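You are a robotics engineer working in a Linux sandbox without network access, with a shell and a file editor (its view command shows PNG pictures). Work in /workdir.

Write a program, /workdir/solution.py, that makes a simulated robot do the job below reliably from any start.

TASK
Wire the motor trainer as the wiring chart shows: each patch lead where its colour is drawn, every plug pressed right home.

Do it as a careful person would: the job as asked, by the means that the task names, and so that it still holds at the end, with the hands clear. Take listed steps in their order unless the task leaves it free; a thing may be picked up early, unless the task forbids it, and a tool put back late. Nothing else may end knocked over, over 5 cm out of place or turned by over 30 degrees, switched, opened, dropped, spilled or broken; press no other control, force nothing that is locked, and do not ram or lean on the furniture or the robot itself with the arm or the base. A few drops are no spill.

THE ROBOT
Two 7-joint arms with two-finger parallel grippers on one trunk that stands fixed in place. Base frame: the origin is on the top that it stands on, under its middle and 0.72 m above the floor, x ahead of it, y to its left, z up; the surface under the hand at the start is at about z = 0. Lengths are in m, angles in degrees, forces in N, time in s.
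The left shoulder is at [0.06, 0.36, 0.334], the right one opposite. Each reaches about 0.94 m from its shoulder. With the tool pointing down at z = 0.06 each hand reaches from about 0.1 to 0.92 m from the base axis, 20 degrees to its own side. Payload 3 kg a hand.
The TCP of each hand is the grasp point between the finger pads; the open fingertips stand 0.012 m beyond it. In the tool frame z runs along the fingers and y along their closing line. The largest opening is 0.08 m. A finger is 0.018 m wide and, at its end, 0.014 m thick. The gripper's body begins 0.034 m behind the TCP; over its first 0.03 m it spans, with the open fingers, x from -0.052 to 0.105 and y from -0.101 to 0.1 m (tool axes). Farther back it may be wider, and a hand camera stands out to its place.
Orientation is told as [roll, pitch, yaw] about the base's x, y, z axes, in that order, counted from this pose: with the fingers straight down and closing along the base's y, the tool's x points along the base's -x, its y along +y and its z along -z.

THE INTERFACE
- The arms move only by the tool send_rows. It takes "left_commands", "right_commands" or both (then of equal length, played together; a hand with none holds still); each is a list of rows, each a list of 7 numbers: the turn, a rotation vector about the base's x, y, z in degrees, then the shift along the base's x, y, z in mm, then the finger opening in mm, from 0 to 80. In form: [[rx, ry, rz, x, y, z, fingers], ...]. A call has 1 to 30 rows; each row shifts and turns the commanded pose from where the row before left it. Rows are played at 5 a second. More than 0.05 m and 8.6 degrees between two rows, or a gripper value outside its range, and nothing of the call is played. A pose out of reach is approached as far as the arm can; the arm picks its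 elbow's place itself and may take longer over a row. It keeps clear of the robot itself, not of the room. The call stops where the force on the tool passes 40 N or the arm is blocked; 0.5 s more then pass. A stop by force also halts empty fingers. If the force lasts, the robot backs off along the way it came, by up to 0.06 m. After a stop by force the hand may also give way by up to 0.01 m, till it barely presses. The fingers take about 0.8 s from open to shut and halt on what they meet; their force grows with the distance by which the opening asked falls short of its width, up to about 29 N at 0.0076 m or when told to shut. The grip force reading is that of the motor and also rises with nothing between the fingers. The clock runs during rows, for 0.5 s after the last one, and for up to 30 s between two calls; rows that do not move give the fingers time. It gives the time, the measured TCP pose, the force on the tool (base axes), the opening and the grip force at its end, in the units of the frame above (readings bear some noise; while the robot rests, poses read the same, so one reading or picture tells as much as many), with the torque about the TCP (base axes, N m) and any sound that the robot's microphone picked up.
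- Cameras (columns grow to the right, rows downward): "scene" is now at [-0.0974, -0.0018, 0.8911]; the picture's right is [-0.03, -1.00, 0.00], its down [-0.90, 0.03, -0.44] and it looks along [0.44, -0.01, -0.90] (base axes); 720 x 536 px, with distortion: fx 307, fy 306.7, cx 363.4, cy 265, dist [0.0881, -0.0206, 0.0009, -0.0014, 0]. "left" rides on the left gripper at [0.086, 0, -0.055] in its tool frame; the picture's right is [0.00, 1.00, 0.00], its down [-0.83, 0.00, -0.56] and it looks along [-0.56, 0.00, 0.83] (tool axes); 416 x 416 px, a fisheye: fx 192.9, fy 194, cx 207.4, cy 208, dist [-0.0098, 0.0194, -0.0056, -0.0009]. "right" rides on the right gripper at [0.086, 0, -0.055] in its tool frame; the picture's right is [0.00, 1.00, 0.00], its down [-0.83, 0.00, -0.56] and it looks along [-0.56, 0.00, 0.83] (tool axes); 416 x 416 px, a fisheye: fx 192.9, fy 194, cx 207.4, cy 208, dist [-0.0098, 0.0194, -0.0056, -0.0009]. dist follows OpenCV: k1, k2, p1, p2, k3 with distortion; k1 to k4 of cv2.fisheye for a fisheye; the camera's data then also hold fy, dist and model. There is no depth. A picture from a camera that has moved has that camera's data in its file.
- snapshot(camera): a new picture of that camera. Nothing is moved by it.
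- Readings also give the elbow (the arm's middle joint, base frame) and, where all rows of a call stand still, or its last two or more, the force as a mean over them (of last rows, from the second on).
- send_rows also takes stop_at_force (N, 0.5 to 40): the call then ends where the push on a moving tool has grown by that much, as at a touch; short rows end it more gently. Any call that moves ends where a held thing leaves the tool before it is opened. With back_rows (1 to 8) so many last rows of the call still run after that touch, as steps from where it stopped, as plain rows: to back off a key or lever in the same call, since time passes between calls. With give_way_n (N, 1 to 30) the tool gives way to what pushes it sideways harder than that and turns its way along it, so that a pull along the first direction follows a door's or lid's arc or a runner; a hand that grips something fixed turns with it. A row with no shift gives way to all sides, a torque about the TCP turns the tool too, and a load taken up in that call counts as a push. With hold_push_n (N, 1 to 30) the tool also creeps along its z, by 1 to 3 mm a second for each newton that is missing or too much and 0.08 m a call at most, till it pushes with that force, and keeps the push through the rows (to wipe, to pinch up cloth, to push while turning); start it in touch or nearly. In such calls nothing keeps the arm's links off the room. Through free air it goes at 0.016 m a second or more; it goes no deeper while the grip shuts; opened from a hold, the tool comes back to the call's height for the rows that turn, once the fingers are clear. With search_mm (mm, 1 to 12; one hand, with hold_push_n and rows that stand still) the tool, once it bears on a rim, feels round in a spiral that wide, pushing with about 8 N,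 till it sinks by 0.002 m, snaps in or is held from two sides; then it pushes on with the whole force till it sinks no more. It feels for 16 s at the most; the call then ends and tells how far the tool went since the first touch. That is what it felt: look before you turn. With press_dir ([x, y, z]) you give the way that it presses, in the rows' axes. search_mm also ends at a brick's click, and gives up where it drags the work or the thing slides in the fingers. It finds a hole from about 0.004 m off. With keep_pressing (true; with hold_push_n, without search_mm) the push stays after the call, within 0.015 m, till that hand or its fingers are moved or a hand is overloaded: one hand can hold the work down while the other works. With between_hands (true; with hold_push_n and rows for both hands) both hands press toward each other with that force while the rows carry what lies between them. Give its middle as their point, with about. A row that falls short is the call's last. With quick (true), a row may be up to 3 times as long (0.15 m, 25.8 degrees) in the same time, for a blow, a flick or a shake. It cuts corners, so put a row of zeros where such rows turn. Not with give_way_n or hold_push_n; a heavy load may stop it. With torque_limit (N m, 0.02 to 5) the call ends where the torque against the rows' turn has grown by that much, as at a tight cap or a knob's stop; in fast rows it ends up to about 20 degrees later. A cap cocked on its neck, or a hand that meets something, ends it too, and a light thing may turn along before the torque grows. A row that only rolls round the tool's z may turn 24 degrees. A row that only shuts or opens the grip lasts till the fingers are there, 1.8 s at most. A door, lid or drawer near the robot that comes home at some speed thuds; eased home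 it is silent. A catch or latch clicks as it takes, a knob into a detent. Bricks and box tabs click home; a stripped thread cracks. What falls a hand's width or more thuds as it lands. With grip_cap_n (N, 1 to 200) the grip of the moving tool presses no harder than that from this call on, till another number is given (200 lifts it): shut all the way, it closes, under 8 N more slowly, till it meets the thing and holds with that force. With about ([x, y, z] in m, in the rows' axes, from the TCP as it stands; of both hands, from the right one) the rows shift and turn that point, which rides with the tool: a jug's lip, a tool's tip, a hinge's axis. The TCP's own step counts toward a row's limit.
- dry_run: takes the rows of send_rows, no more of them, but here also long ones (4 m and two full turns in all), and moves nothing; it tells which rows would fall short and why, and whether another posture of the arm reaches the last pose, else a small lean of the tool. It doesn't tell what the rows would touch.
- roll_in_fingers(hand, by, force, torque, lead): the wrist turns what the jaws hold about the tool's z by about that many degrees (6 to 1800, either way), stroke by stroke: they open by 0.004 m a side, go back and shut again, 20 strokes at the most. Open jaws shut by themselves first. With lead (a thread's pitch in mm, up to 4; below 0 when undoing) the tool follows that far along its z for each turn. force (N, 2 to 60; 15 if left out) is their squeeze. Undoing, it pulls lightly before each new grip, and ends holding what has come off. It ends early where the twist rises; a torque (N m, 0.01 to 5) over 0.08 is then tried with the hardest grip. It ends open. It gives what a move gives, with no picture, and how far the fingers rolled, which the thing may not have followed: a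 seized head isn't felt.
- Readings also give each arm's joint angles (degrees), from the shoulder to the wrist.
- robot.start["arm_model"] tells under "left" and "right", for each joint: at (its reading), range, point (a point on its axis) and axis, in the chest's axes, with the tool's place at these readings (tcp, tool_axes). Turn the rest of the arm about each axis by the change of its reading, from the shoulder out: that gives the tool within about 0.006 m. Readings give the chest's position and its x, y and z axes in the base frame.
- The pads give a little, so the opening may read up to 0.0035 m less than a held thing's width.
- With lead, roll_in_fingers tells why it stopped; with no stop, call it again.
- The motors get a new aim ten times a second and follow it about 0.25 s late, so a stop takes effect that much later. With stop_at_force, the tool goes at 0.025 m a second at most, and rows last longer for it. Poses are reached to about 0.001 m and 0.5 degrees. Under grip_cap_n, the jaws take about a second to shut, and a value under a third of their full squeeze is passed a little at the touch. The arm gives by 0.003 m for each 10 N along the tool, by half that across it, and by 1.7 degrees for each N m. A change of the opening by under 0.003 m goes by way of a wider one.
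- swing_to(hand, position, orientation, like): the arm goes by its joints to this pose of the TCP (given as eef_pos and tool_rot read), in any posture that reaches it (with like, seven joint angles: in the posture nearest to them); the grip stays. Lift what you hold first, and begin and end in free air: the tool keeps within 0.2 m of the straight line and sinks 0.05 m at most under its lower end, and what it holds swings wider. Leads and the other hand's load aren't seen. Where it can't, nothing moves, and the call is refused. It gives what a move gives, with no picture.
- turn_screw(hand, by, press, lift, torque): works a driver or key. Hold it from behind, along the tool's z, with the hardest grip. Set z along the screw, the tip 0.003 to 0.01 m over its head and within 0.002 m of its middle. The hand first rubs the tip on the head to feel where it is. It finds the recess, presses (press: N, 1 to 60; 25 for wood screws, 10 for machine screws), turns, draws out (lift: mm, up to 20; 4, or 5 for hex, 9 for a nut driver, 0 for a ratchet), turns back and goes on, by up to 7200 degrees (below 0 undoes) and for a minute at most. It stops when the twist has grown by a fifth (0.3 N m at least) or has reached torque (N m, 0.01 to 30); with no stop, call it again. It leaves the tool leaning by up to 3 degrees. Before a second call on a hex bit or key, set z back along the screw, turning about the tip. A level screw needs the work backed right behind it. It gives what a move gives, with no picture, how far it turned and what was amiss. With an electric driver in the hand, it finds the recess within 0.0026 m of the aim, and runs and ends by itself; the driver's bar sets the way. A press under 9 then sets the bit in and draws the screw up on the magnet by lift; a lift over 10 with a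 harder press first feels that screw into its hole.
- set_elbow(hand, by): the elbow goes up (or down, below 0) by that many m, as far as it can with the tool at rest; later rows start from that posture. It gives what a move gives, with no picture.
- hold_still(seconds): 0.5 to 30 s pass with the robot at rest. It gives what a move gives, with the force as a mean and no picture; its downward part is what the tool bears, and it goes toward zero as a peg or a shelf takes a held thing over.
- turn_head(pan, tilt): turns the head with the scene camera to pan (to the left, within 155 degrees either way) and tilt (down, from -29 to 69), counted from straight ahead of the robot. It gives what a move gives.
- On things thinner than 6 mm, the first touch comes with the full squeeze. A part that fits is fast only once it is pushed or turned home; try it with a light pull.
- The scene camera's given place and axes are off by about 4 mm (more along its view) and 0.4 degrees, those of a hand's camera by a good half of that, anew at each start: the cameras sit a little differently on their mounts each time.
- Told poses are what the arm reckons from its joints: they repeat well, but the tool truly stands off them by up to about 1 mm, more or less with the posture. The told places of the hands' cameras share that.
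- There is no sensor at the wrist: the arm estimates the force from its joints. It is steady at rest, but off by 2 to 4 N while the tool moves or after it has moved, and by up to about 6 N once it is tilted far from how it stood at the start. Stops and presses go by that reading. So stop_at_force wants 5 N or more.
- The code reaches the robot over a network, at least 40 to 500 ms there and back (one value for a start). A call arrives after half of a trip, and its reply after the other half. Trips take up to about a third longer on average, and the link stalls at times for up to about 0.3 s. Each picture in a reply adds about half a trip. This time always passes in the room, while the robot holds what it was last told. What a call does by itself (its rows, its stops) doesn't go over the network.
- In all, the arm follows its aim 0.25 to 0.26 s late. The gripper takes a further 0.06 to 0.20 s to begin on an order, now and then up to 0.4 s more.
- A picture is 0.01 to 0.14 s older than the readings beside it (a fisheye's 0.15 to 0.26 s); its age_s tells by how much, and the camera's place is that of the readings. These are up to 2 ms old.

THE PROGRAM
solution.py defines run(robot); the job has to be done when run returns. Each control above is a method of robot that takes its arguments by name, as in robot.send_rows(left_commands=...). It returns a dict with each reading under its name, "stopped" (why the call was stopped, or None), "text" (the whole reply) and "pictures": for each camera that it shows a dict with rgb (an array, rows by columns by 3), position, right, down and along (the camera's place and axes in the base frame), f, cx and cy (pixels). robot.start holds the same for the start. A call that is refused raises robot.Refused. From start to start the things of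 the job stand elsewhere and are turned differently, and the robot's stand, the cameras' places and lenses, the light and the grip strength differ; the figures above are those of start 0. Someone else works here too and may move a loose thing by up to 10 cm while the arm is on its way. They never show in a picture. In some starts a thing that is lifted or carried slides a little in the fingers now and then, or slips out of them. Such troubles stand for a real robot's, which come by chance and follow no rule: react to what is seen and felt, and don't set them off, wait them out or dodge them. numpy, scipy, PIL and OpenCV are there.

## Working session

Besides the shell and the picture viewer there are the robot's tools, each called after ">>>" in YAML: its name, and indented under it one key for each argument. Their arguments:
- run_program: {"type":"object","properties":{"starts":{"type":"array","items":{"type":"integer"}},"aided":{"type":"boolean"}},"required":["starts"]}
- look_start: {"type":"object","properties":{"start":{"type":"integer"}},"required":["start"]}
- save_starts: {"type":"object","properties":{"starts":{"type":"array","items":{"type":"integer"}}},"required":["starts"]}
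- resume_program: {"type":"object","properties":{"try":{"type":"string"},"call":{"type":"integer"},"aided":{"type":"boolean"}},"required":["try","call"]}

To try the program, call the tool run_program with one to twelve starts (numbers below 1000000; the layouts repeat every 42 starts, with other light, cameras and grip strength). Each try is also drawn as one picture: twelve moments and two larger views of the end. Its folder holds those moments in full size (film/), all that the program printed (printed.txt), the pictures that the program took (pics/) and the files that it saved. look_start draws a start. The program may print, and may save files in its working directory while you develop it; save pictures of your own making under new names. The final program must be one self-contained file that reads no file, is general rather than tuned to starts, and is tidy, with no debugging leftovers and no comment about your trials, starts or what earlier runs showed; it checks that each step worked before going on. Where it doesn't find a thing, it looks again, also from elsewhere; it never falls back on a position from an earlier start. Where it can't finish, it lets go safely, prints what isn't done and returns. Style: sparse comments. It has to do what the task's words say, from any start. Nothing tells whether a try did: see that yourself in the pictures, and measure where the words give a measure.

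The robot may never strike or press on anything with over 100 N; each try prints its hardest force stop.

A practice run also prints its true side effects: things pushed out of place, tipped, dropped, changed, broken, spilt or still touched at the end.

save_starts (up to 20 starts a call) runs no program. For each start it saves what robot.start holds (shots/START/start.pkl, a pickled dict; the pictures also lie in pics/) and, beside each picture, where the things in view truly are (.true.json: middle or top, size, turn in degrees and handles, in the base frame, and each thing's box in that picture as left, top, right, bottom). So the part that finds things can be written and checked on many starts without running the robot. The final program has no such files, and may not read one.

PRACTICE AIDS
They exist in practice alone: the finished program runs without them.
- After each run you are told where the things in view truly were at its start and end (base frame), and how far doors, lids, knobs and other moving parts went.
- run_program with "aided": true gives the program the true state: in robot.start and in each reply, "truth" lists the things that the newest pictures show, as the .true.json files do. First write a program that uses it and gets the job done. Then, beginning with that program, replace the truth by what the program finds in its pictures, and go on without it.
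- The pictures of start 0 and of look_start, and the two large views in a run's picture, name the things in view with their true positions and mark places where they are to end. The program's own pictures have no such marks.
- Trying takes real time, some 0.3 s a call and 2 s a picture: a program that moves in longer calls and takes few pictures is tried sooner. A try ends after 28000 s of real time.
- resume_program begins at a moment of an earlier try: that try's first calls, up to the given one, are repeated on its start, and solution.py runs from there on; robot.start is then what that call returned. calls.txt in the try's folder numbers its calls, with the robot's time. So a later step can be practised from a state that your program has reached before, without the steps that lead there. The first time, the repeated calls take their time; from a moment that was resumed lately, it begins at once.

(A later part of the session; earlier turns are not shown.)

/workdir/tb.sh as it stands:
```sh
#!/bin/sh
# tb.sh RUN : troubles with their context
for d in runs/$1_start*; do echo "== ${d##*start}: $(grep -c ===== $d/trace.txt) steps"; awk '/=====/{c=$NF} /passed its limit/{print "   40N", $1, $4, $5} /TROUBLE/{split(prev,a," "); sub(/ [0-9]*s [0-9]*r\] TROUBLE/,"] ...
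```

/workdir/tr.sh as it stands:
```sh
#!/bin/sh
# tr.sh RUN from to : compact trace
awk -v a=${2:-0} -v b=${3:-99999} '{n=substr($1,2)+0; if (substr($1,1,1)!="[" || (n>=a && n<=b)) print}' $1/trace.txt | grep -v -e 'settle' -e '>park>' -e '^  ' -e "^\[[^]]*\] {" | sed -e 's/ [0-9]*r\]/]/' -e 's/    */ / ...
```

>>> run_program:
  starts: [6,17,21,24,38,26]

```text
start 6: the program ran to its end; ended at 1836 s after 926 calls; force stops 0; side effects: none; picture: runs/029_start6/film.png
truly, at the start (base frame, m): red patch lead middle [0.248, 0.217, 0.022]; red banana plug middle [0.17, 0.177, 0.006], turned -57.0 degrees; red banana plug middle [0.186, 0.152, 0.006], turned -57.0 degrees; black patch lead middle [0.354, 0.296, 0.003]; black banana plug middle [0.27, 0.338, 0.006], turned -107.0 degrees; black banana plug middle [0.261, 0.309, 0.006], turned -107.0 degrees; yellow patch lead middle [0.404, 0.373, 0.003]; yellow banana plug middle [0.323, 0.419, 0.006], turned -110.0 degrees; yellow banana plug middle [0.313, 0.391, 0.006], turned -110.0 degrees; blue patch lead middle [0.296, -0.033, 0.003]; blue banana plug middle [0.203, -0.022, 0.006], turned -86.0 degrees; blue banana plug middle [0.205, -0.052, 0.006], turned -86.0 degrees; green patch lead middle [0.434, -0.107, 0.003]; green banana plug middle [0.34, -0.106, 0.006], turned -82.0 degrees; green banana plug middle [0.345, -0.136, 0.006], turned -82.0 degrees; orange patch lead middle [0.442, -0.261, 0.002]
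truly, at the end (base frame, m): red patch lead middle [0.45, 0.209, 0.062]; red banana plug middle [0.425, 0.142, 0.045], turned -7.0 degrees; red banana plug middle [0.425, 0.198, 0.045], turned -32.0 degrees; black patch lead middle [0.397, 0.176, 0.059]; black banana plug middle [0.381, 0.142, 0.045], turned -30.0 degrees; black banana plug middle [0.387, 0.198, 0.045], turned -13.0 degrees; yellow patch lead middle [0.369, 0.162, 0.052]; yellow banana plug middle [0.329, 0.198, 0.045], turned -119.0 degrees; yellow banana plug middle [0.329, 0.142, 0.046], turned -87.0 degrees; blue patch lead middle [0.385, 0.033, 0.054]; blue banana plug middle [0.337, 0.036, 0.045], turned -176.0 degrees; blue banana plug middle [0.403, 0.098, 0.045], turned -133.0 degrees; green patch lead middle [0.326, 0.072, 0.067]; green banana plug middle [0.381, 0.036, 0.045], turned 60.0 degrees; green banana plug middle [0.355, 0.098, 0.045], turned 33.0 degrees; orange patch lead middle [0.266, 0.111, 0.047]

start 17: the program ran to its end; ended at 2954 s after 1734 calls; force stops 1, the hardest at 40 N; side effects: none; picture: runs/029_start17/film.png
truly, at the start (base frame, m): red patch lead middle [0.229, 0.236, 0.003]; red banana plug middle [0.147, 0.204, 0.006], turned -74.0 degrees; red banana plug middle [0.155, 0.175, 0.006], turned -74.0 degrees; black patch lead middle [0.331, 0.354, 0.003]; black banana plug middle [0.238, 0.368, 0.006], turned -89.0 degrees; black banana plug middle [0.239, 0.339, 0.006], turned -89.0 degrees; yellow patch lead middle [0.389, 0.447, 0.003]; yellow banana plug middle [0.296, 0.459, 0.006], turned -89.0 degrees; yellow banana plug middle [0.297, 0.429, 0.006], turned -89.0 degrees; blue patch lead middle [0.249, 0.011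, 0.007]; blue banana plug middle [0.191, 0.068, 0.006], turned -83.0 degrees; blue banana plug middle [0.195, 0.038, 0.006], turned -83.0 degrees; green patch lead middle [0.292, -0.052, 0.003]; green banana plug middle [0.198, -0.053, 0.006], turned -80.0 degrees; green banana plug middle [0.203, -0.083, 0.006], turned -80.0 degrees; orange patch lead middle [0.268, -0.086, 0.003]
truly, at the end (base frame, m): red patch lead middle [0.437, -0.37, 0.025]; red banana plug middle [0.478, -0.366, 0.006], turned 57.0 degrees; red banana plug middle [0.427, -0.393, 0.016], turned -174.0 degrees; black patch lead middle [0.413, 0.186, 0.058]; black banana plug middle [0.381, 0.142, 0.046], turned -90.0 degrees; black banana plug middle [0.387, 0.198, 0.045], turned -46.0 degrees; yellow patch lead middle [0.376, 0.184, 0.052]; yellow banana plug middle [0.329, 0.198, 0.045], turned -130.0 degrees; yellow banana plug middle [0.329, 0.142, 0.045], turned -74.0 degrees; blue patch lead middle [0.366, 0.105, 0.062]; blue banana plug middle [0.337, 0.036, 0.045], turned -122.0 degrees; blue banana plug middle [0.403, 0.098, 0.045], turned 49.0 degrees; green patch lead middle [0.375, 0.025, 0.073]; green banana plug middle [0.381, 0.036, 0.045], turned -165.0 degrees; green banana plug middle [0.355, 0.098, 0.045], turned -60.0 degrees; orange patch lead middle [0.337, 0.093, 0.066]
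the plug has shifted in the fingers
the red plug was missed
the red lead cannot be taken anywhere
no place to look from
the red lead cannot be taken anywhere
no place to look from
the red lead cannot be taken anywhere
the red lead cannot be taken anywhere
the red lead cannot be taken anywhere
no place to look from
no place to look from
no place to look from
Not done: the red lead does not join V+ and +12.

start 21: the program ran to its end; ended at 1878 s after 961 calls; force stops 0; side effects: none; picture: runs/029_start21/film.png
truly, at the start (base frame, m): red patch lead middle [0.261, 0.023, 0.034]; red banana plug middle [0.206, 0.087, 0.006], turned -119.0 degrees; red banana plug middle [0.192, 0.061, 0.006], turned -119.0 degrees; black patch lead middle [0.317, 0.243, 0.003]; black banana plug middle [0.224, 0.239, 0.006], turned -78.0 degrees; black banana plug middle [0.23, 0.21, 0.006], turned -78.0 degrees; yellow patch lead middle [0.472, 0.408, 0.002]; yellow banana plug middle [0.388, 0.367, 0.006], turned -56.0 degrees; yellow banana plug middle [0.405, 0.343, 0.006], turned -56.0 degrees; blue patch lead middle [0.243, -0.11, 0.003]; blue banana plug middle [0.165, -0.055, 0.006], turned -99.0 degrees; blue banana plug middle [0.16, -0.085, 0.006], turned -99.0 degrees; green patch lead middle [0.321, -0.21, 0.003]; green banana plug middle [0.228, -0.201, 0.006], turned -86.0 degrees; green banana plug middle [0.23, -0.231, 0.006], turned -86.0 degrees; orange patch lead middle [0.265, -0.292, 0.002]
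truly, at the end (base frame, m): red patch lead middle [0.392, 0.092, 0.063]; red banana plug middle [0.425, 0.098, 0.045], turned -13.0 degrees; red banana plug middle [0.425, 0.042, 0.045], turned -62.0 degrees; black patch lead middle [0.366, 0.105, 0.063]; black banana plug middle [0.381, 0.042, 0.045], turned -103.0 degrees; black banana plug middle [0.387, 0.098, 0.045], turned 1.0 degrees; yellow patch lead middle [0.354, 0.099, 0.057]; yellow banana plug middle [0.329, 0.042, 0.045], turned -40.0 degrees; yellow banana plug middle [0.329, 0.098, 0.045], turned -65.0 degrees; blue patch lead middle [0.375, -0.072, 0.064]; blue banana plug middle [0.403, -0.002, 0.045], turned 137.0 degrees; blue banana plug middle [0.337, -0.064, 0.045], turned -166.0 degrees; green patch lead middle [0.362, -0.078, 0.085]; green banana plug middle [0.381, -0.064, 0.045], turned -179.0 degrees; green banana plug middle [0.355, -0.002, 0.045], turned -61.0 degrees; orange patch lead middle [0.35, 0.005, 0.07]
the orange lead cannot be taken anywhere
the orange lead cannot be taken anywhere
the orange lead cannot be taken anywhere

start 24: the program ran to its end; ended at 1930 s after 1066 calls; force stops 1, the hardest at 40 N; side effects: none; picture: runs/029_start24/film.png
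truly, at the start (base frame, m): red patch lead middle [0.314, 0.187, 0.003]; red banana plug middle [0.22, 0.191, 0.006], turned -83.0 degrees; red banana plug middle [0.224, 0.161, 0.006], turned -83.0 degrees; black patch lead middle [0.304, 0.292, 0.003]; black banana plug middle [0.21, 0.283, 0.006], turned -58.0 degrees; black banana plug middle [0.226, 0.258, 0.006], turned -58.0 degrees; yellow patch lead middle [0.428, 0.314, 0.003]; yellow banana plug middle [0.341, 0.346, 0.006], turned -103.0 degrees; yellow banana plug middle [0.334, 0.317, 0.006], turned -103.0 degrees; blue patch lead middle [0.449, -0.168, 0.003]; blue banana plug middle [0.356, -0.158, 0.006], turned -87.0 degrees; blue banana plug middle [0.358, -0.188, 0.006], turned -87.0 degrees; green patch lead middle [0.342, -0.21, 0.003]; green banana plug middle [0.271, -0.147, 0.006], turned -119.0 degrees; green banana plug middle [0.256, -0.174, 0.006], turned -119.0 degrees; orange patch lead middle [0.494, -0.377, 0.002]
truly, at the end (base frame, m): red patch lead middle [0.412, 0.11, 0.058]; red banana plug middle [0.425, 0.042, 0.045], turned -117.0 degrees; red banana plug middle [0.425, 0.098, 0.046], turned -6.0 degrees; black patch lead middle [0.415, 0.097, 0.064]; black banana plug middle [0.381, 0.042, 0.045], turned -64.0 degrees; black banana plug middle [0.387, 0.098, 0.045], turned -3.0 degrees; yellow patch lead middle [0.345, 0.09, 0.063]; yellow banana plug middle [0.329, 0.098, 0.045], turned -1.0 degrees; yellow banana plug middle [0.329, 0.042, 0.045], turned 17.0 degrees; blue patch lead middle [0.373, -0.063, 0.055]; blue banana plug middle [0.337, -0.064, 0.045], turned -89.0 degrees; blue banana plug middle [0.403, -0.002, 0.045], turned -150.0 degrees; green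 patch lead middle [0.365, -0.032, 0.06]; green banana plug middle [0.355, -0.002, 0.047], turned 3.0 degrees; green banana plug middle [0.381, -0.064, 0.045], turned -166.0 degrees; orange patch lead middle [0.342, 0.009, 0.06]
no free way for the left arm
the plug in socket B was missed

start 38: the program ran to its end; ended at 2461 s after 1307 calls; force stops 3, the hardest at 45 N; side effects: none; picture: runs/029_start38/film.png
truly, at the start (base frame, m): red patch lead middle [0.394, 0.26, 0.003]; red banana plug middle [0.301, 0.272, 0.006], turned -87.0 degrees; red banana plug middle [0.302, 0.242, 0.006], turned -87.0 degrees; black patch lead middle [0.212, 0.204, 0.003]; black banana plug middle [0.13, 0.213, 0.006], turned -109.0 degrees; black banana plug middle [0.12, 0.185, 0.006], turned -109.0 degrees; yellow patch lead middle [0.364, 0.377, 0.003]; yellow banana plug middle [0.279, 0.417, 0.006], turned -107.0 degrees; yellow banana plug middle [0.271, 0.388, 0.006], turned -107.0 degrees; blue patch lead middle [0.208, -0.056, 0.003]; blue banana plug middle [0.149, 0.012, 0.006], turned -100.0 degrees; blue banana plug middle [0.143, -0.018, 0.006], turned -100.0 degrees; green patch lead middle [0.253, -0.116, 0.003]; green banana plug middle [0.16, -0.129, 0.006], turned -53.0 degrees; green banana plug middle [0.178, -0.153, 0.006], turned -53.0 degrees; orange patch lead middle [0.475, -0.256, 0.002]
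truly, at the end (base frame, m): red patch lead middle [0.363, 0.096, 0.055]; red banana plug middle [0.375, 0.148, 0.045], turned 2.0 degrees; red banana plug middle [0.375, 0.092, 0.046], turned -16.0 degrees; black patch lead middle [0.36, 0.128, 0.06]; black banana plug middle [0.331, 0.092, 0.045], turned 103.0 degrees; black banana plug middle [0.337, 0.148, 0.045], turned 0.0 degrees; yellow patch lead middle [0.267, 0.142, 0.064]; yellow banana plug middle [0.279, 0.092, 0.046], turned -132.0 degrees; yellow banana plug middle [0.279, 0.148, 0.045], turned 59.0 degrees; blue patch lead middle [0.309, 0.031, 0.06]; blue banana plug middle [0.287, -0.014, 0.045], turned -134.0 degrees; blue banana plug middle [0.353, 0.048, 0.045], turned -59.0 degrees; green patch lead middle [0.359, 0.008, 0.093]; green banana plug middle [0.331, -0.014, 0.045], turned -148.0 degrees; green banana plug middle [0.305, 0.048, 0.045], turned -150.0 degrees; orange patch lead middle [0.255, 0.054, 0.05]
something holds the left hand back
the fingers met something beside the yellow plug
something holds the right hand back
the yellow plug was missed

start 26: the program ran to its end; ended at 2293 s after 1226 calls; force stops 2, the hardest at 43 N; side effects: none; picture: runs/029_start26/film.png
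truly, at the start (base frame, m): red patch lead middle [0.226, 0.117, 0.003]; red banana plug middle [0.154, 0.082, 0.006], turned -80.0 degrees; red banana plug middle [0.159, 0.052, 0.006], turned -80.0 degrees; black patch lead middle [0.271, 0.234, 0.003]; black banana plug middle [0.178, 0.22, 0.006], turned -72.0 degrees; black banana plug middle [0.187, 0.192, 0.006], turned -72.0 degrees; yellow patch lead middle [0.417, 0.332, 0.003]; yellow banana plug middle [0.324, 0.323, 0.006], turned -75.0 degrees; yellow banana plug middle [0.332, 0.294, 0.006], turned -75.0 degrees; blue patch lead middle [0.465, -0.164, 0.003]; blue banana plug middle [0.378, -0.151, 0.006], turned -97.0 degrees; blue banana plug middle [0.374, -0.181, 0.006], turned -97.0 degrees; green patch lead middle [0.297, -0.125, 0.005]; green banana plug middle [0.209, -0.099, 0.006], turned -71.0 degrees; green banana plug middle [0.219, -0.127, 0.006], turned -71.0 degrees; orange patch lead middle [0.431, -0.253, 0.002]
truly, at the end (base frame, m): red patch lead middle [0.411, 0.057, 0.058]; red banana plug middle [0.425, 0.098, 0.045], turned 76.0 degrees; red banana plug middle [0.425, 0.042, 0.045], turned 75.0 degrees; black patch lead middle [0.366, 0.107, 0.063]; black banana plug middle [0.381, 0.042, 0.045], turned -96.0 degrees; black banana plug middle [0.387, 0.098, 0.045], turned 2.0 degrees; yellow patch lead middle [0.314, 0.109, 0.064]; yellow banana plug middle [0.329, 0.042, 0.045], turned -75.0 degrees; yellow banana plug middle [0.329, 0.098, 0.045], turned 0.0 degrees; blue patch lead middle [0.377, -0.061, 0.068]; blue banana plug middle [0.403, -0.002, 0.045], turned -27.0 degrees; blue banana plug middle [0.337, -0.064, 0.045], turned -18.0 degrees; green patch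 lead middle [0.391, -0.044, 0.069]; green banana plug middle [0.355, -0.002, 0.045], turned -145.0 degrees; green banana plug middle [0.381, -0.064, 0.045], turned -166.0 degrees; orange patch lead middle [0.302, -0.021, 0.066]
something holds the right hand back
```

```bash
cd /workdir; sh tb.sh 029 20; grep -n -e ===== -e TROUBLE -e cost -e REFUSED runs/029_start17/trace.txt | cut -d: -f2- | cut -c1-120
```

```text
== 17: 35 steps
   40N [583 insert>press>line l
red [999] the plug has shifted in the fingers < felt
red [1028] the red plug was missed < pick>grip
red [1190] the red lead cannot be taken anywhere < snap
red [1240] no place to look from < snap
red [1297] the red lead cannot be taken anywhere < snap
red [1336] no place to look from < cost
red [1340] no place to look from < recover>withdraw>park>swing
red [1340] no place to look from < to
red [1381] the red lead cannot be taken anywhere < snap
red [1431] the red lead cannot be taken anywhere < snap
red [1436] no place to look from < recover>withdraw>park>swing
red [1436] no place to look from < to
red [1475] the red lead cannot be taken anywhere < snap
red [1513] no place to look from < cost
red [1517] no place to look from < recover>withdraw>park>swing
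red [1517] no place to look from < to
red [1543] no place to look from < cost
red [1552] no place to look from < snap
red [1577] no place to look from < cost
== 21: 17 steps
orange [594] the orange lead cannot be taken anywhere < snap
orange [616] the orange lead cannot be taken anywhere < snap
orange [639] the orange lead cannot be taken anywhere < snap
== 24: 14 steps
yellow [467] no free way for the left arm < hand_over>ease>line
yellow [468] no free way for the left arm < recover>withdraw>grip
yellow [469] no free way for the left arm < recover>withdraw>grip
yellow [470] no free way for the left arm < recover>withdraw>grip
   40N [927 press_again>take_seated>grip r
orange [927] the plug in socket B was missed < press_again>take_seated>grip
== 26: 17 steps
orange [948] something holds the right hand back < press_again>let_go>rise>ease>grip
orange [950] something holds the right hand back < recover>withdraw>ease>grip
orange [952] something holds the right hand back < recover>withdraw>ease>grip
orange [954] something holds the right hand back < recover>withdraw>ease>grip
orange [956] something holds the right hand back < recover>withdraw>rise>ease>grip
orange [958] something holds the right hand back < recover>withdraw>rise>ease>grip
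orange [960] something holds the right hand back < recover>withdraw>rise>ease>grip
   40N [961 recover>withdraw>line r
   40N [962 recover>withdraw r
orange [962] the right arm did not get where it was sent < recover>withdraw
== 38: 23 steps
orange [850] something holds the left hand back < press_again>let_go>rise>ease>grip
orange [852] something holds the left hand back < recover>withdraw>rise>ease>grip
orange [854] something holds the left hand back < recover>withdraw>rise>ease>grip
orange [856] something holds the left hand back < recover>withdraw>rise>ease>grip
   40N [857 recover>withdraw>line l
yellow [885] the fingers met something beside the yellow plug < pick>line
yellow [1020] something holds the right hand back < insert>let_go>rise>ease>grip
yellow [1022] something holds the right hand back < recover>withdraw>ease>grip
yellow [1024] something holds the right hand back < recover>withdraw>ease>grip
yellow [1026] something holds the right hand back < recover>withdraw>ease>grip
yellow [1028] something holds the right hand back < recover>withdraw>rise>ease>grip
yellow [1030] something holds the right hand back < recover>withdraw>rise>ease>grip
yellow [1032] something holds the right hand back < recover>withdraw>rise>ease>grip
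   40N [1033 recover>withdraw>line r
   40N [1034 recover>withdraw r
yellow [1034] the right arm did not get where it was sent < recover>withdraw
yellow [1059] the yellow plug was missed < pick>grip
== 6: 15 steps
[51 70s 61r] ===== blue
[51 70s 62r] cost 1.337238400818401 M2
[104 160s 163r] ===== blue
[104 160s 164r] cost 1.313693701945118 A
[168 263s 266r] ===== orange
[168 263s 266r] cost 1.9844159869584337 ENC
[222 357s 355r] ===== orange
[222 357s 355r] cost 2.5573451173043065 COUNT
[274 451s 441r] ===== green
[274 451s 442r] cost 1.2237759505260946 M1
[325 543s 523r] ===== green
[325 543s 523r] cost 1.093589944952145 B
[380 636s 613r] ===== black
[380 636s 613r] cost 4.667732452529881 None
[408 688s 653r] ===== red
[408 688s 653r] cost 4.991908888003847 None
[435 734s 685r] ===== yellow
[435 734s 685r] cost 2.480761682522809 PWM
[506 857s 787r] ===== yellow
[506 857s 787r] cost inf None
[545 932s 845r] ===== yellow
[545 932s 845r] cost 1.1465270609508553 IN
[596 1016s 920r] ===== black
[596 1016s 920r] cost 1.9593406430082418 0 V
[618 1056s 951r] REFUSED swing_to insert>trail>swing it found no way there; nothing moved {'hand': 'right', 'position': 
[649 1115s 1012r] ===== black
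[649 1115s 1012r] cost 4.478936212962694 None
[674 1148s 1035r] ===== black
[674 1148s 1036r] cost 1.5860747174379626 GND
[722 1232s 1126r] ===== red
[722 1232s 1126r] cost 0.8746946043854202 +12
[780 1331s 1243r] ===== red
[780 1331s 1244r] cost 4.442374630478042 None
[808 1380s 1281r] ===== red
[808 1380s 1281r] cost 2.8265826011156836 None
[831 1411s 1304r] ===== red
[831 1411s 1304r] cost 3.228800651584468 None
[841 1427s 1318r] REFUSED swing_to put_down>swing it found no way there; nothing moved {'hand': 'left', 'position': [0.4
[861 1458s 1347r] ===== red
[861 1458s 1347r] cost 1.14831028645262 V+
[892 1511s 1400r] ===== red
[892 1511s 1400r] cost inf None
[922 1563s 1471r] ===== red
[922 1563s 1471r] cost inf None
[952 1612s 1528r] ===== red
[952 1612s 1529r] cost inf None
[983 1666s 1581r] ===== red
[983 1666s 1581r] cost inf None
[999 1694s 1625r] TROUBLE the plug has shifted in the fingers
[1020 1736s 1660r] ===== red
[1020 1736s 1660r] cost 0.8600553440613633 +12
[1028 1747s 1667r] TROUBLE the red plug was missed
[1039 1773s 1681r] ===== red
[1039 1773s 1681r] cost 1.3450167064820129 +12
[1061 1813s 1719r] REFUSED swing_to insert>trail>swing it found no way there; nothing moved {'hand': 'right', 'position'
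[1177 2024s 1996r] ===== red
[1177 2024s 1996r] cost inf None
[1190 2049s 2010r] TROUBLE the red lead cannot be taken anywhere
[1229 2113s 2046r] ===== red
[1229 2113s 2046r] cost inf None
[1240 2133s 2057r] TROUBLE no place to look from
[1283 2202s 2096r] ===== red
[1283 2202s 2096r] cost inf None
[1297 2224s 2111r] TROUBLE the red lead cannot be taken anywhere
[1336 2280s 2156r] ===== red
[1336 2280s 2156r] cost inf None
[1336 2280s 2156r] TROUBLE no place to look from
[1340 2292s 2162r] TROUBLE no place to look from
[1340 2292s 2162r] TROUBLE no place to look from
[1368 2332s 2188r] ===== red
[1368 2332s 2188r] cost inf None
[1381 2353s 2201r] TROUBLE the red lead cannot be taken anywhere
[1420 2415s 2239r] ===== red
[1420 2415s 2239r] cost inf None
[1431 2430s 2249r] TROUBLE the red lead cannot be taken anywhere
[1436 2446s 2256r] TROUBLE no place to look from
[1436 2446s 2257r] TROUBLE no place to look from
[1464 2485s 2282r] ===== red
[1464 2485s 2282r] cost inf None
[1475 2506s 2298r] TROUBLE the red lead cannot be taken anywhere
[1513 2564s 2341r] ===== red
[1513 2564s 2341r] cost inf None
[1513 2564s 2342r] TROUBLE no place to look from
[1517 2576s 2346r] TROUBLE no place to look from
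[1517 2576s 2346r] TROUBLE no place to look from
[1543 2605s 2366r] ===== red
[1543 2605s 2366r] cost inf None
[1543 2605s 2367r] TROUBLE no place to look from
[1552 2623s 2376r] TROUBLE no place to look from
[1577 2654s 2399r] ===== red
[1577 2654s 2399r] cost inf None
[1577 2654s 2399r] TROUBLE no place to look from
```

View /workdir/runs/029_start17/film.png

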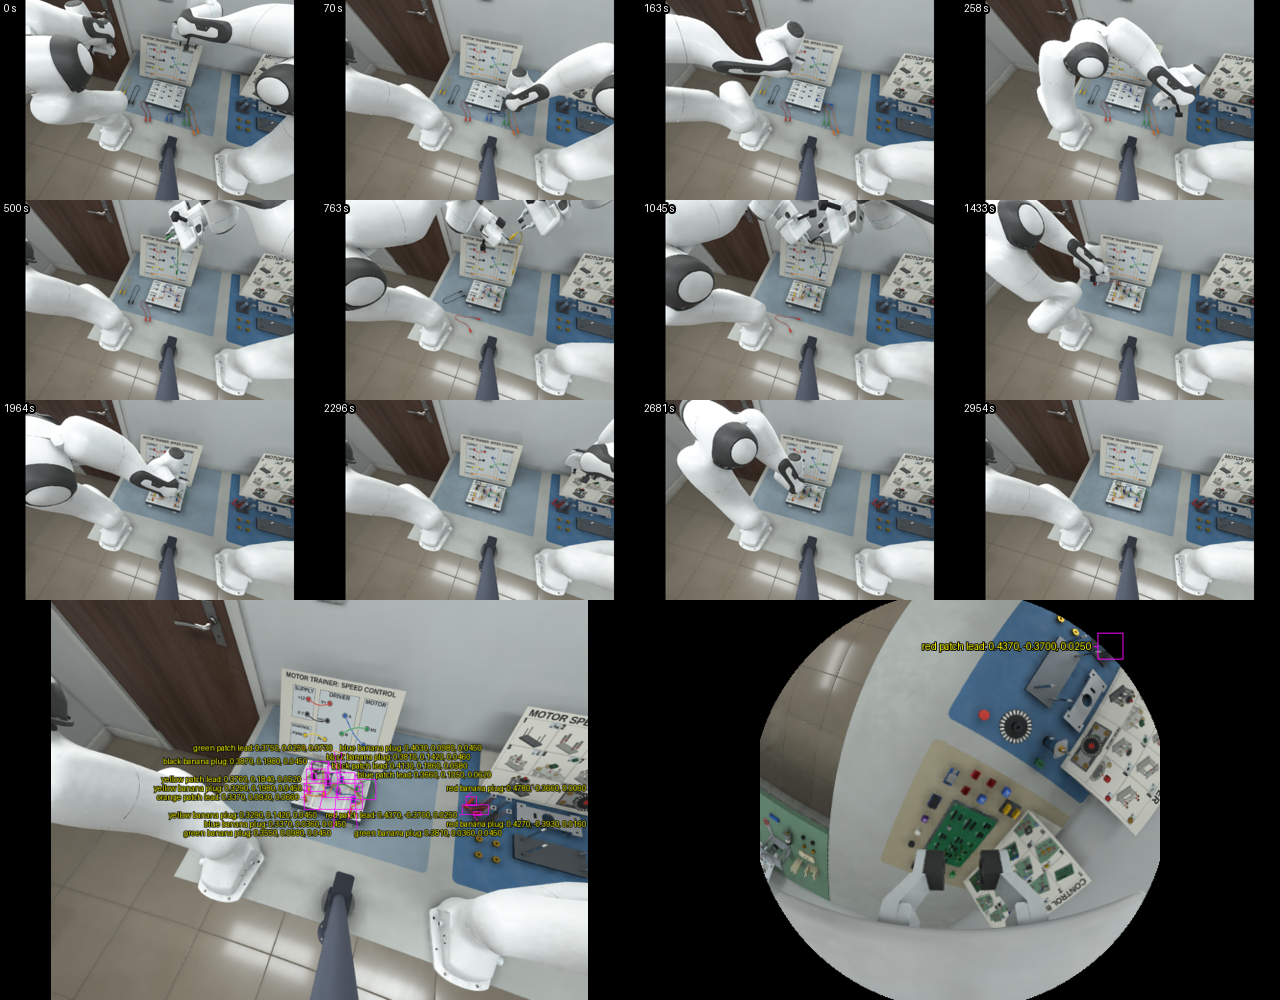

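```bash
cd /workdir && sh tr.sh runs/029_start17 861 1140 150 | grep -v -e feel_home -e 'snap ' -e choose
```

```text
[861 1458s] ===== red
[861 1458s] red [(([0.3622, 0.3045, 0.0122]), ([-0.9695, -0.0349,  0.2427]), 0.72)]
[861 1458s] cost 1.14831028645262 V+
[862 1460s] plug_anew>take_seated>grip l [0.3966, 0.22, 0.1698] [16, 12, -43] F [-0.6, 1.2, 0.6] gap 0.0196 
[863 1462s] plug_anew>take_seated>go_over>swing l [0.425, 0.1976, 0.1363] [0, 0, -60] F [-0.6, 0.3, -0.3] gap 0.0196 
[864 1462s] plug_anew>take_seated>line l [0.4244, 0.1989, 0.0955] [0, 0, -60] F [-1.1, 3.1, 1.0] gap 0.0196 
[865 1465s] plug_anew>take_seated>line l [0.4238, 0.1987, 0.058] [0, 0, -60] F [-0.7, 2.6, 3.5] gap 0.0196 
[866 1466s] plug_anew>take_seated>grip l [0.4243, 0.199, 0.0585] [0, 0, -60] F [-1.3, 2.3, 5.1] gap 0.0108 
[867 1468s] plug_anew>pull>line l [0.424, 0.1992, 0.0883] [0, 0, -60] F [-1.0, -0.9, -0.2] gap 0.0108 heard: pop 
[868 1471s] plug_anew>rise>line l [0.4236, 0.1997, 0.4404] [0, 0, -60] F [-0.7, -0.2, 0.8] gap 0.0108 
[869 1475s] plug_anew>insert>trail>go_over>swing l [0.4243, 0.1982, 0.136] [0, 0, -135] F [0.6, 0.7, 0.6] gap 0.0108 
[877 1485s] felt [0.0017 0.002 ]
[878 1486s] plug_anew>insert>press>line l [0.4239, 0.1987, 0.0798] [0, 0, -135] F [0.8, 0.8, 1.3] gap 0.0108 
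[879 1488s] short [ 0.0013 -0. 0. ] True
[880 1489s] plug_anew>insert>let_go>grip l [0.4243, 0.1983, 0.0578] [0, 0, -135] F [-1.3, 1.6, 0.4] gap 0.0196 
[881 1490s] plug_anew>insert>let_go>ease>line l [0.4238, 0.1992, 0.082] [0, 0, -135] F [-0.6, 0.7, 0.8] gap 0.02 
[882 1493s] plug_anew>insert>let_go>ease>line l [0.4455, 0.2197, 0.118] [0, 0, -135] F [-2.0, 0.6, 1.9] gap 0.02 
[883 1499s] plug_anew>insert>let_go>rise>ease>line l [0.4446, 0.2194, 0.265] [0, 0, -135] F [-0.5, 1.0, -0.6] gap 0.02 
[892 1511s] ===== red
[892 1511s] red [(([0.4732, 0.2427, 0.0068]), ([ 0.1893,  0.9779, -0.0889]), 0.61)]
[892 1511s] cost inf None
[893 1512s] plug_anew>take_seated>grip l [0.4889, 0.1754, 0.1653] [15, 13, -19] F [0.8, -0.2, 1.5] gap 0.02 
[894 1515s] plug_anew>take_seated>go_over>swing l [0.4246, 0.1982, 0.1361] [0, 0, -60] F [-1.0, 0.8, 1.3] gap 0.02 
[895 1516s] plug_anew>take_seated>line l [0.4245, 0.1987, 0.0965] [0, 0, -60] F [2.0, 1.8, 3.1] gap 0.02 
[896 1518s] plug_anew>take_seated>line l [0.4242, 0.1987, 0.0588] [0, 0, -60] F [1.5, 3.2, 5.3] gap 0.02 
[897 1519s] plug_anew>take_seated>grip l [0.4246, 0.1987, 0.0587] [0, 0, -60] F [2.0, 3.0, 5.0] gap 0.0112 
[898 1521s] plug_anew>pull>line l [0.4243, 0.1987, 0.0886] [0, 0, -60] F [-0.4, 0.9, 1.1] gap 0.0112 heard: pop 
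[899 1524s] plug_anew>rise>line l [0.4246, 0.1991, 0.441] [0, 0, -60] F [0.5, 0.6, -0.9] gap 0.0112 
[900 1528s] plug_anew>insert>trail>go_over>swing l [0.4243, 0.1978, 0.1363] [0, 0, -135] F [0.1, 2.0, 0.8] gap 0.0112 
[908 1537s] felt [0.0026 0.0026]
[909 1538s] plug_anew>insert>press>line l [0.4245, 0.1989, 0.0805] [0, 0, -135] F [0.0, 0.0, 1.2] gap 0.0112 
[910 1540s] short [ 0.0008 -0.0002  0.0001] True
[911 1541s] plug_anew>insert>let_go>grip l [0.4242, 0.1989, 0.0585] [0, 0, -135] F [0.8, 0.6, 2.5] gap 0.02 
[912 1543s] plug_anew>insert>let_go>ease>line l [0.4235, 0.1987, 0.0828] [0, 0, -135] F [0.5, 0.0, -1.6] gap 0.02 
[913 1545s] plug_anew>insert>let_go>ease>line l [0.4451, 0.2195, 0.1184] [0, 0, -135] F [-1.0, 1.6, -1.2] gap 0.02 
[914 1552s] plug_anew>insert>let_go>rise>ease>line l [0.4452, 0.2202, 0.2647] [0, 0, -135] F [0.4, 1.9, 0.6] gap 0.02 
[922 1563s] ===== red
[922 1563s] red [(([0.4858, 0.2058, 0.0097]), ([0.4602, 0.8818, 0.1029]), 0.79)]
[922 1563s] cost inf None
[923 1564s] plug_anew>take_seated>grip l [0.4558, 0.1108, 0.1923] [-14, -4, -138] F [-0.5, 1.2, 0.9] gap 0.02 
[924 1566s] plug_anew>take_seated>go_over>swing l [0.424, 0.1983, 0.1357] [0, 0, -120] F [-2.5, 1.9, 0.9] gap 0.02 
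[925 1567s] plug_anew>take_seated>line l [0.4233, 0.1982, 0.0957] [0, 0, -120] F [-1.2, 0.2, 1.6] gap 0.02 
[926 1569s] plug_anew>take_seated>line l [0.424, 0.1992, 0.058] [0, 0, -120] F [0.9, -1.1, 1.7] gap 0.02 
[927 1570s] plug_anew>take_seated>grip l [0.4248, 0.1987, 0.0581] [0, 0, -120] F [2.3, -0.6, 1.3] gap 0.0112 
[928 1572s] plug_anew>pull>line l [0.4245, 0.1992, 0.0873] [0, 0, -120] F [-0.9, 1.6, 0.7] gap 0.0112 heard: pop 
[929 1575s] plug_anew>rise>line l [0.4249, 0.1992, 0.4398] [0, 0, -120] F [-1.7, 1.6, -0.1] gap 0.0112 
[930 1579s] plug_anew>insert>trail>go_over>swing l [0.4245, 0.1982, 0.1358] [0, 0, -135] F [0.3, 0.7, -1.3] gap 0.0112 
[938 1589s] felt [0.0017 0.0018]
[939 1590s] plug_anew>insert>press>line l [0.4236, 0.1985, 0.0796] [0, 0, -135] F [-0.8, 1.6, 0.7] gap 0.0112 
[940 1591s] short [ 0.0009 -0.0002 -0.0004] True
[941 1592s] plug_anew>insert>let_go>grip l [0.4239, 0.199, 0.0573] [0, 0, -135] F [-2.2, 0.2, 1.7] gap 0.0204 
[942 1594s] plug_anew>insert>let_go>ease>line l [0.4242, 0.1986, 0.0823] [0, 0, -135] F [0.2, -1.0, -1.1] gap 0.0204 
[943 1596s] plug_anew>insert>let_go>ease>line l [0.4451, 0.2196, 0.1176] [0, 0, -135] F [-1.6, 2.3, -0.8] gap 0.0204 
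[944 1603s] plug_anew>insert>let_go>rise>ease>line l [0.4451, 0.2199, 0.2647] [0, 0, -135] F [0.6, -0.2, 1.3] gap 0.0204 
[952 1612s] ===== red
[952 1612s] red [(([0.487 , 0.1818, 0.0172]), ([0.6902, 0.7148, 0.1125]), 0.56)]
[952 1612s] cost inf None
[953 1614s] plug_anew>take_seated>grip l [0.5375, 0.0686, 0.1774] [24, 4, -20] F [-2.5, 0.2, 1.3] gap 0.0204 
[954 1616s] plug_anew>take_seated>go_over>swing l [0.4821, 0.12, 0.195] [5, 7, -42] F [0.0, -0.7, 0.4] gap 0.0204 
[955 1618s] plug_anew>take_seated>go_over>swing l [0.4247, 0.198, 0.1357] [0, 0, -60] F [-0.8, 2.3, -0.2] gap 0.0204 
[956 1620s] plug_anew>take_seated>line l [0.4239, 0.1983, 0.0961] [0, 0, -60] F [0.0, 1.2, 0.5] gap 0.0204 
[957 1622s] plug_anew>take_seated>line l [0.4248, 0.1985, 0.0586] [0, 0, -60] F [-1.2, 1.7, 2.5] gap 0.0204 
[958 1624s] plug_anew>take_seated>grip l [0.4248, 0.1984, 0.0587] [0, 0, -60] F [-0.2, 2.4, 2.0] gap 0.0108 
[959 1626s] plug_anew>pull>line l [0.4247, 0.1983, 0.0883] [0, 0, -60] F [-2.2, 0.0, 0.1] gap 0.0108 heard: pop 
[960 1629s] plug_anew>rise>line l [0.4248, 0.1988, 0.4407] [0, 0, -60] F [-1.0, 1.0, 0.5] gap 0.0108 
[961 1633s] plug_anew>insert>trail>go_over>swing l [0.4248, 0.1973, 0.1355] [0, 0, -135] F [-0.5, 1.8, 1.6] gap 0.0108 
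[969 1642s] felt [0.0024 0.0024]
[970 1643s] plug_anew>insert>press>line l [0.4241, 0.1986, 0.0804] [0, 0, -135] F [0.0, 1.6, 2.3] gap 0.0108 
[971 1645s] short [ 0.0009 -0.0001 -0.0005] True
[972 1646s] plug_anew>insert>let_go>grip l [0.4243, 0.1982, 0.0578] [0, 0, -135] F [-0.5, -0.3, -0.6] gap 0.02 
[973 1648s] plug_anew>insert>let_go>ease>line l [0.4243, 0.1992, 0.0825] [0, 0, -135] F [-0.8, 2.0, -0.4] gap 0.02 
[974 1650s] plug_anew>insert>let_go>ease>line l [0.4453, 0.2197, 0.118] [0, 0, -135] F [-2.3, -0.2, 0.2] gap 0.02 
[975 1657s] plug_anew>insert>let_go>rise>ease>line l [0.4457, 0.22, 0.2652] [0, 0, -135] F [-2.0, 1.6, 1.5] gap 0.02 
[983 1666s] ===== red
[983 1666s] red [(([0.4737, 0.1567, 0.012 ]), ([ 0.171 , -0.9844, -0.0411]), 0.61)]
[983 1666s] cost inf None
[984 1667s] plug_anew>take_seated>grip l [0.4783, 0.1715, 0.1872] [-2, -3, -30] F [-1.5, 1.5, 1.6] gap 0.02 
[985 1669s] plug_anew>take_seated>go_over>swing l [0.4245, 0.1977, 0.1358] [0, 0, -60] F [-1.0, 2.1, -0.1] gap 0.02 
[986 1670s] plug_anew>take_seated>line l [0.4242, 0.1984, 0.0959] [0, 0, -60] F [-0.8, 1.3, -0.3] gap 0.02 
[987 1672s] plug_anew>take_seated>line l [0.4247, 0.1978, 0.0583] [0, 0, -60] F [-0.6, 0.1, 3.4] gap 0.02 
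[988 1678s] plug_anew>take_seated>grip l [0.4252, 0.1971, 0.0609] [0, 0, -60] F [-2.5, -1.5, 9.5] gap 0.012 
[989 1679s] plug_anew>pull>line l [0.4257, 0.1964, 0.0911] [0, 0, -60] F [-1.4, 1.9, -0.7] gap 0.0108 heard: pop 
[990 1682s] plug_anew>rise>line l [0.4254, 0.1964, 0.4407] [0, 0, -60] F [-0.4, 1.6, -0.8] gap 0.0108 
[991 1686s] plug_anew>insert>trail>go_over>swing l [0.4248, 0.1984, 0.1357] [0, 0, -15] F [-2.2, 0.4, 1.0] gap 0.0108 
[999 1694s] felt [0.0072 0.0069]
[999 1694s] TROUBLE the plug has shifted in the fingers
[1000 1700s] recover>put_down>swing l [0.4222, 0.2965, 0.15] [-23, -17, -162] F [-1.9, -1.3, 0.6] gap 0.0108 
[1001 1703s] recover>put_down>swing l [0.3871, 0.3781, 0.1199] [0, -30, 103] F [-2.2, 1.5, 0.6] gap 0.0108 
[1002 1704s] recover>put_down>line l [0.3878, 0.3778, 0.0522] [0, -30, 103] F [-2.3, 1.2, 2.1] gap 0.0108 
[1003 1705s] recover>put_down>line l [0.3872, 0.3781, 0.0373] [0, -30, 103] F [-0.7, 1.7, 3.6] gap 0.0108 the force on the tool changed by as much as 
[1004 1707s] recover>put_down>let_go>grip l [0.3872, 0.3781, 0.0373] [0, -30, 103] F [-0.8, 1.9, 3.0] gap 0.0196 
[1005 1708s] recover>put_down>let_go>ease>line l [0.3873, 0.378, 0.0618] [0, -30, 103] F [0.3, 2.3, 1.9] gap 0.0196 
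[1006 1712s] recover>put_down>let_go>rise>ease>line l [0.387, 0.379, 0.14] [0, -30, 103] F [-2.7, 1.6, 0.5] gap 0.0196 
[1009 1715s] recover>withdraw>ease>line l [0.3932, 0.354, 0.1831] [0, -30, 103] F [-5.2, 1.6, -0.5] gap 0.0196 
[1010 1719s] recover>withdraw>rise>ease>line l [0.3925, 0.3541, 0.2603] [0, -30, 103] F [-2.1, 1.1, -1.0] gap 0.0196 
[1011 1720s] recover>withdraw>grip l [0.3925, 0.3541, 0.2602] [0, -30, 103] F [-2.0, 1.1, -1.3] gap 0.0788 
[1020 1736s] ===== red
[1020 1736s] red [(([0.3173, 0.3503, 0.0059]), ([-0.994 , -0.1084,  0.0124]), 0.85), (([0.3834, 0.3791, 0.0093]), ([-0.011 ,  0.9908,  0.1345]), 0.67)
[1020 1736s] cost 0.8600553440613633 +12
[1021 1739s] aim_at>go_above>grip l [0.362, 0.2948, 0.1654] [16, 13, -15] F [-0.2, 0.6, 0.1] gap 0.0224 
[1022 1741s] aim_at>go_above>swing l [0.3836, 0.3817, 0.0762] [0, 14, -90] F [-1.4, 0.2, 1.5] gap 0.0224 
[1025 1743s] pick>line l [0.3852, 0.3902, 0.0375] [0, 13, -92] F [-1.5, 2.1, 1.7] gap 0.0224 
[1026 1745s] pick>line l [0.3855, 0.3912, 0.0174] [0, 13, -92] F [-0.2, 0.9, 4.8] gap 0.0224 the force on the tool changed by as much as was asked; th
[1027 1746s] pick>line l [0.3845, 0.3912, 0.0176] [0, 13, -92] F [0.1, 1.0, 2.0] gap 0.0224 
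[1028 1747s] pick>grip l [0.3844, 0.3912, 0.0177] [0, 13, -92] F [0.1, 0.8, 1.7] gap 0.0 
[1028 1747s] TROUBLE the red plug was missed
[1029 1748s] recover>withdraw>grip l [0.3845, 0.3912, 0.0178] [0, 13, -92] F [1.7, 0.4, 0.9] gap 0.008 
[1030 1751s] recover>withdraw>ease>line l [0.3847, 0.3798, 0.0657] [0, 13, -92] F [-4.1, -0.9, 0.6] gap 0.008 
[1031 1761s] recover>withdraw>rise>ease>line l [0.3844, 0.3796, 0.3] [0, 13, -92] F [-1.1, 2.1, 0.1] gap 0.008 
[1032 1762s] recover>withdraw>grip l [0.3845, 0.3794, 0.3001] [0, 13, -92] F [-0.4, 2.4, 0.5] gap 0.0792 
[1039 1773s] ===== red
[1039 1773s] red [(([0.3245, 0.3503, 0.0062]), ([-0.9947, -0.1029,  0.0015]), 0.86), (([0.4057, 0.3552, 0.0056]), ([ 0.6973,  0.7153, -0.0463]), 0.74)
[1039 1773s] cost 1.3450167064820129 +12
[1040 1775s] aim_at>go_above>grip l [0.3846, 0.3229, 0.1775] [15, 0, 25] F [-0.3, -0.1, 1.6] gap 0.022 
[1041 1780s] aim_at>go_above>swing l [0.4165, 0.3656, 0.0734] [0, -3, -134] F [-1.4, 1.3, 1.2] gap 0.022 
[1044 1782s] pick>line l [0.4174, 0.3663, 0.0351] [0, -3, -136] F [-0.5, -1.0, 0.6] gap 0.022 
[1045 1784s] pick>line l [0.415, 0.3639, 0.0134] [0, -3, -136] F [0.1, 1.3, 0.0] gap 0.022 
[1046 1785s] pick>grip l [0.415, 0.3639, 0.0134] [0, -3, -136] F [-0.5, 1.5, 0.2] gap 0.0024 
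[1047 1786s] pick>line l [0.4187, 0.3687, 0.053] [0, -3, -136] F [-1.1, 1.5, 1.0] gap 0.0024 
[1048 1789s] pick>rise>line l [0.4189, 0.3683, 0.4408] [0, -3, -136] F [-1.9, 1.3, -0.3] gap 0.0024 
[1049 1792s] hand_over>swing l [0.4128, 0.1791, 0.4494] [-22, -50, -79] F [-1.1, 3.2, -2.6] gap 0.0024 
[1050 1793s] hand_over>grip r [0.2079, -0.8953, 0.4126] [2, 4, -61] F [0.2, 0.1, -0.4] gap 0.0264 
[1051 1797s] hand_over>swing r [0.4489, -0.2331, 0.629] [23, -3, -28] F [1.2, -0.8, -0.3] gap 0.0264 
[1052 1798s] hand_over>swing r [0.41, 0.1209, 0.5291] [31, 13, -5] F [0.2, -0.1, 0.8] gap 0.0264 
[1054 1799s] in hand [ 0.0027 -0.0019 -0.1503] 0.6468380546787313
[1054 1799s] roll 135
[1055 1801s] hand_over>line r [0.4074, 0.1297, 0.529] [20, 37, -49] F [0.8, -0.9, 0.0] gap 0.0264 
[1056 1802s] hand_over>line r [0.411, 0.1409, 0.4988] [20, 37, -48] F [0.0, 0.5, 0.3] gap 0.0264 
[1057 1804s] hand_over>line r [0.4147, 0.1534, 0.4682] [20, 37, -48] F [0.2, -0.3, 0.8] gap 0.0264 
[1058 1806s] hand_over>grip r [0.4146, 0.1528, 0.4679] [21, 37, -48] F [-0.1, -0.9, 0.3] gap 0.0112 
[1059 1807s] hand_over>grip l [0.4128, 0.1792, 0.4492] [-21, -51, -79] F [-2.3, 2.3, -0.2] gap 0.0216 
[1060 1810s] hand_over>ease>line l [0.4252, 0.2256, 0.4847] [-21, -51, -79] F [-0.9, 1.9, -1.9] gap 0.0216 
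[1061 1813s] REFUSED swing_to insert>trail>swing it found no way there; nothing moved {'hand': 'right', 'position': [0.3372186823805252, 0.43782285057
[1062 1816s] insert>trail>swing>line r [0.4076, 0.2167, 0.4797] [34, 20, -15] F [-0.6, -0.5, -0.3] gap 0.0112 
[1063 1817s] insert>trail>swing>line r [0.3982, 0.2786, 0.4818] [34, -1, 13] F [-0.2, -0.5, 0.0] gap 0.0112 
[1064 1819s] insert>trail>swing>line r [0.3842, 0.3372, 0.4744] [25, -19, 41] F [0.6, -1.4, 0.2] gap 0.0112 
[1065 1821s] insert>trail>swing>line r [0.3645, 0.3906, 0.4591] [5, -29, 74] F [1.6, 0.1, 1.1] gap 0.0112 
[1066 1822s] insert>trail>swing>line r [0.3379, 0.4378, 0.4393] [-18, -24, 109] F [0.8, -0.3, -0.6] gap 0.0112 
[1067 1829s] insert>trail>through r [0.4257, 0.198, 0.1301] [0, 0, 105] F [1.1, 2.0, -0.2] gap 0.0112 
[1068 1830s] insert>trail>through r [0.4254, 0.1975, 0.1361] [0, 0, 105] F [0.4, 1.8, -1.5] gap 0.0112 
[1076 1840s] felt [-0.001 -0.001]
[1077 1841s] insert>press>line r [0.4253, 0.1975, 0.0765] [0, 0, 105] F [1.1, 0.2, -0.4] gap 0.0112 
[1078 1843s] insert>press>line r [0.4251, 0.1979, 0.0587] [0, 0, 105] F [-0.6, 0.3, 2.3] gap 0.0108 the force on the tool changed by as much as was as
[1078 1843s] short [0.0005 0.0002 0.0037] False
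[1079 1844s] insert>press>line r [0.4252, 0.1978, 0.0587] [0, 0, 105] F [-1.0, 1.3, 1.3] gap 0.0108 the force on the tool changed by as much as was as
[1079 1844s] short [0.0006 0.0001 0.0037] False
[1080 1845s] insert>press>pull>line r [0.4265, 0.1969, 0.0734] [0, 0, 105] F [1.6, 0.9, -1.0] gap 0.0108 
[1081 1852s] insert>sweep>through r [0.4159, 0.1972, 0.071] [0, 0, 105] F [0.6, 2.8, -0.4] gap 0.0108 
[1082 1854s] insert>sweep>through r [0.4257, 0.1976, 0.0742] [0, 0, 105] F [-0.3, 0.2, -0.2] gap 0.0108 
[1084 1855s] insert>press>line r [0.4258, 0.1971, 0.0756] [0, 0, 105] F [0.8, -0.4, -1.8] gap 0.0108 
[1085 1856s] insert>press>line r [0.4256, 0.1982, 0.0682] [0, 0, 105] F [-1.5, 0.9, -0.8] gap 0.0108 the force on the tool changed by as much as was a
[1085 1856s] short [0.001  0.0005 0.0132] False
[1086 1866s] insert>press r [0.4248, 0.1964, 0.0588] [-1, -1, 105] F [-0.2, 1.2, -0.1] gap 0.0108 it sank and bears again, or is held from two sides; 
[1086 1866s] short [ 0.0002 -0.0013  0.0038] False
[1087 1867s] insert>press>line r [0.425, 0.1967, 0.0587] [-1, -1, 105] F [0.7, 1.3, 0.3] gap 0.0108 the force on the tool changed by as much as was as
[1087 1867s] short [ 0.0004 -0.001 0.0037] False
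[1088 1868s] insert>press>pull>line r [0.425, 0.1965, 0.0747] [-1, -1, 105] F [1.3, -0.2, -1.1] gap 0.0108 
[1089 1875s] insert>sweep>through r [0.4537, 0.2026, 0.0715] [-1, -1, 105] F [1.9, 0.3, 0.5] gap 0.0108 
[1090 1880s] insert>sweep>through r [0.4242, 0.1968, 0.0743] [-1, -1, 105] F [0.6, 0.4, 0.3] gap 0.0108 
[1092 1881s] insert>press>line r [0.4243, 0.1969, 0.0771] [-1, -1, 105] F [0.5, 0.9, -0.1] gap 0.0108 
[1093 1883s] insert>press>line r [0.4247, 0.1977, 0.0577] [-1, -1, 105] F [-0.1, 0.0, 2.9] gap 0.0108 the force on the tool changed by as much as was 
[1093 1883s] short [ 0.0001 -0. 0.0027] False
[1094 1884s] short [0.0001 0.0004 0.0026] True
[1095 1885s] insert>press>pull>line r [0.4244, 0.1975, 0.0738] [-1, -1, 105] F [1.2, 0.7, -1.1] gap 0.0108 heard: pop 
[1096 1886s] insert>rise>line r [0.4245, 0.1969, 0.1487] [-1, -1, 105] F [0.8, 1.2, -0.6] gap 0.0108 
[1097 1891s] insert>go_over>swing r [0.4244, 0.1981, 0.1365] [0, 0, -105] F [1.1, 1.3, -1.5] gap 0.0108 
[1105 1902s] felt [-0.0018 -0.0018]
[1106 1904s] insert>press>line r [0.4249, 0.1978, 0.0743] [0, 0, -105] F [0.4, 1.7, -0.2] gap 0.0108 
[1107 1906s] insert>press>line r [0.4253, 0.1986, 0.0579] [0, 0, -105] F [0.7, 1.3, 0.8] gap 0.0108 the force on the tool changed by as much as was as
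[1107 1906s] short [0.0007 0.0009 0.0037] False
[1108 1907s] insert>press>line r [0.4255, 0.1989, 0.0573] [0, 0, -105] F [0.4, 0.8, 3.2] gap 0.0108 the force on the tool changed by as much as was as
[1108 1907s] short [0.0009 0.0012 0.0031] False
[1109 1908s] insert>press>pull>line r [0.4258, 0.1988, 0.0733] [0, 0, -105] F [-0.2, 0.8, -2.1] gap 0.0108 
[1110 1915s] insert>sweep>through r [0.4145, 0.1975, 0.0701] [0, 0, -105] F [0.6, 2.1, -0.1] gap 0.0108 
[1111 1917s] insert>sweep>through r [0.4245, 0.1971, 0.0739] [0, 0, -105] F [0.4, 1.8, -1.3] gap 0.0108 
[1113 1918s] insert>press>line r [0.4249, 0.1972, 0.0764] [0, 0, -105] F [0.9, 1.0, -1.1] gap 0.0108 
[1114 1920s] insert>press>line r [0.4252, 0.1986, 0.0569] [0, 0, -105] F [-0.2, 0.1, 2.4] gap 0.0108 the force on the tool changed by as much as was a
[1114 1920s] short [0.0006 0.0009 0.0027] False
[1115 1921s] short [0.0006 0.0014 0.0027] True
[1116 1922s] insert>press>pull>line r [0.4255, 0.1991, 0.0732] [0, 0, -105] F [1.3, 0.5, -0.9] gap 0.0108 heard: pop 
[1117 1929s] insert>sweep>through r [0.4529, 0.2077, 0.0695] [0, 0, -105] F [1.0, -0.5, -0.2] gap 0.0108 
[1118 1933s] insert>sweep>through r [0.4245, 0.1979, 0.0735] [0, 0, -105] F [-1.1, 2.0, -1.1] gap 0.0108 
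[1120 1934s] insert>press>line r [0.4244, 0.1977, 0.0747] [0, 0, -105] F [-0.2, -0.3, -1.0] gap 0.0108 
[1121 1936s] short [0.0006 0.0011 0.0004] True
[1122 1938s] insert>let_go>grip r [0.4249, 0.1978, 0.0553] [0, 0, -105] F [2.1, 1.3, 2.2] gap 0.02 
[1123 1939s] insert>let_go>ease>line r [0.4251, 0.1978, 0.0785] [0, 0, -105] F [0.8, 1.1, -2.8] gap 0.02 
[1124 1942s] insert>let_go>ease>line r [0.4321, 0.2244, 0.1085] [0, 0, -105] F [1.3, -4.3, -12.2] gap 0.0196 
[1125 1948s] insert>let_go>rise>ease>line r [0.4324, 0.2263, 0.2652] [0, 0, -105] F [0.7, 0.9, -2.6] gap 0.02 heard: pop 
[1130 1959s] inspect>swing l [0.4234, 0.3125, 0.2892] [-23, 6, -12] F [-0.8, 2.1, 0.1] gap 0.0216 
[1131 1961s] inspect>swing l [0.401, 0.1789, 0.1847] [-24, 9, -21] F [-0.3, 2.4, 0.7] gap 0.0216 
[1134 1964s] inspect>swing l [0.3427, 0.106, 0.1965] [6, -2, -3] F [0.8, -0.2, 1.7] gap 0.0216 
[1137 1967s] inspect>swing l [0.4075, 0.0549, 0.2032] [26, -11, 27] F [-2.3, 2.2, 2.1] gap 0.0216 
[1139 1968s] V+ red -0.43 13 2.15
[1139 1968s] +12 red -0.45 13 2.19
[1139 1968s] ENC orange 0.6 1 1.8
[1139 1968s] COUNT orange 0.54 2 1.48
[1139 1968s] IN yellow 0.6 1 1.66
[1139 1968s] PWM yellow 0.69 1 1.48
[1139 1968s] M1 green 0.46 1 1.55
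[1139 1968s] B green 0.33 0 2.49
[1139 1968s] A blue 0.27 0 2.32
[1139 1968s] M2 blue 0.67 0 1.64
[1139 1968s] GND black 0.29 0 2.58
[1139 1968s] 0 V black 0.48 0 1.3
```

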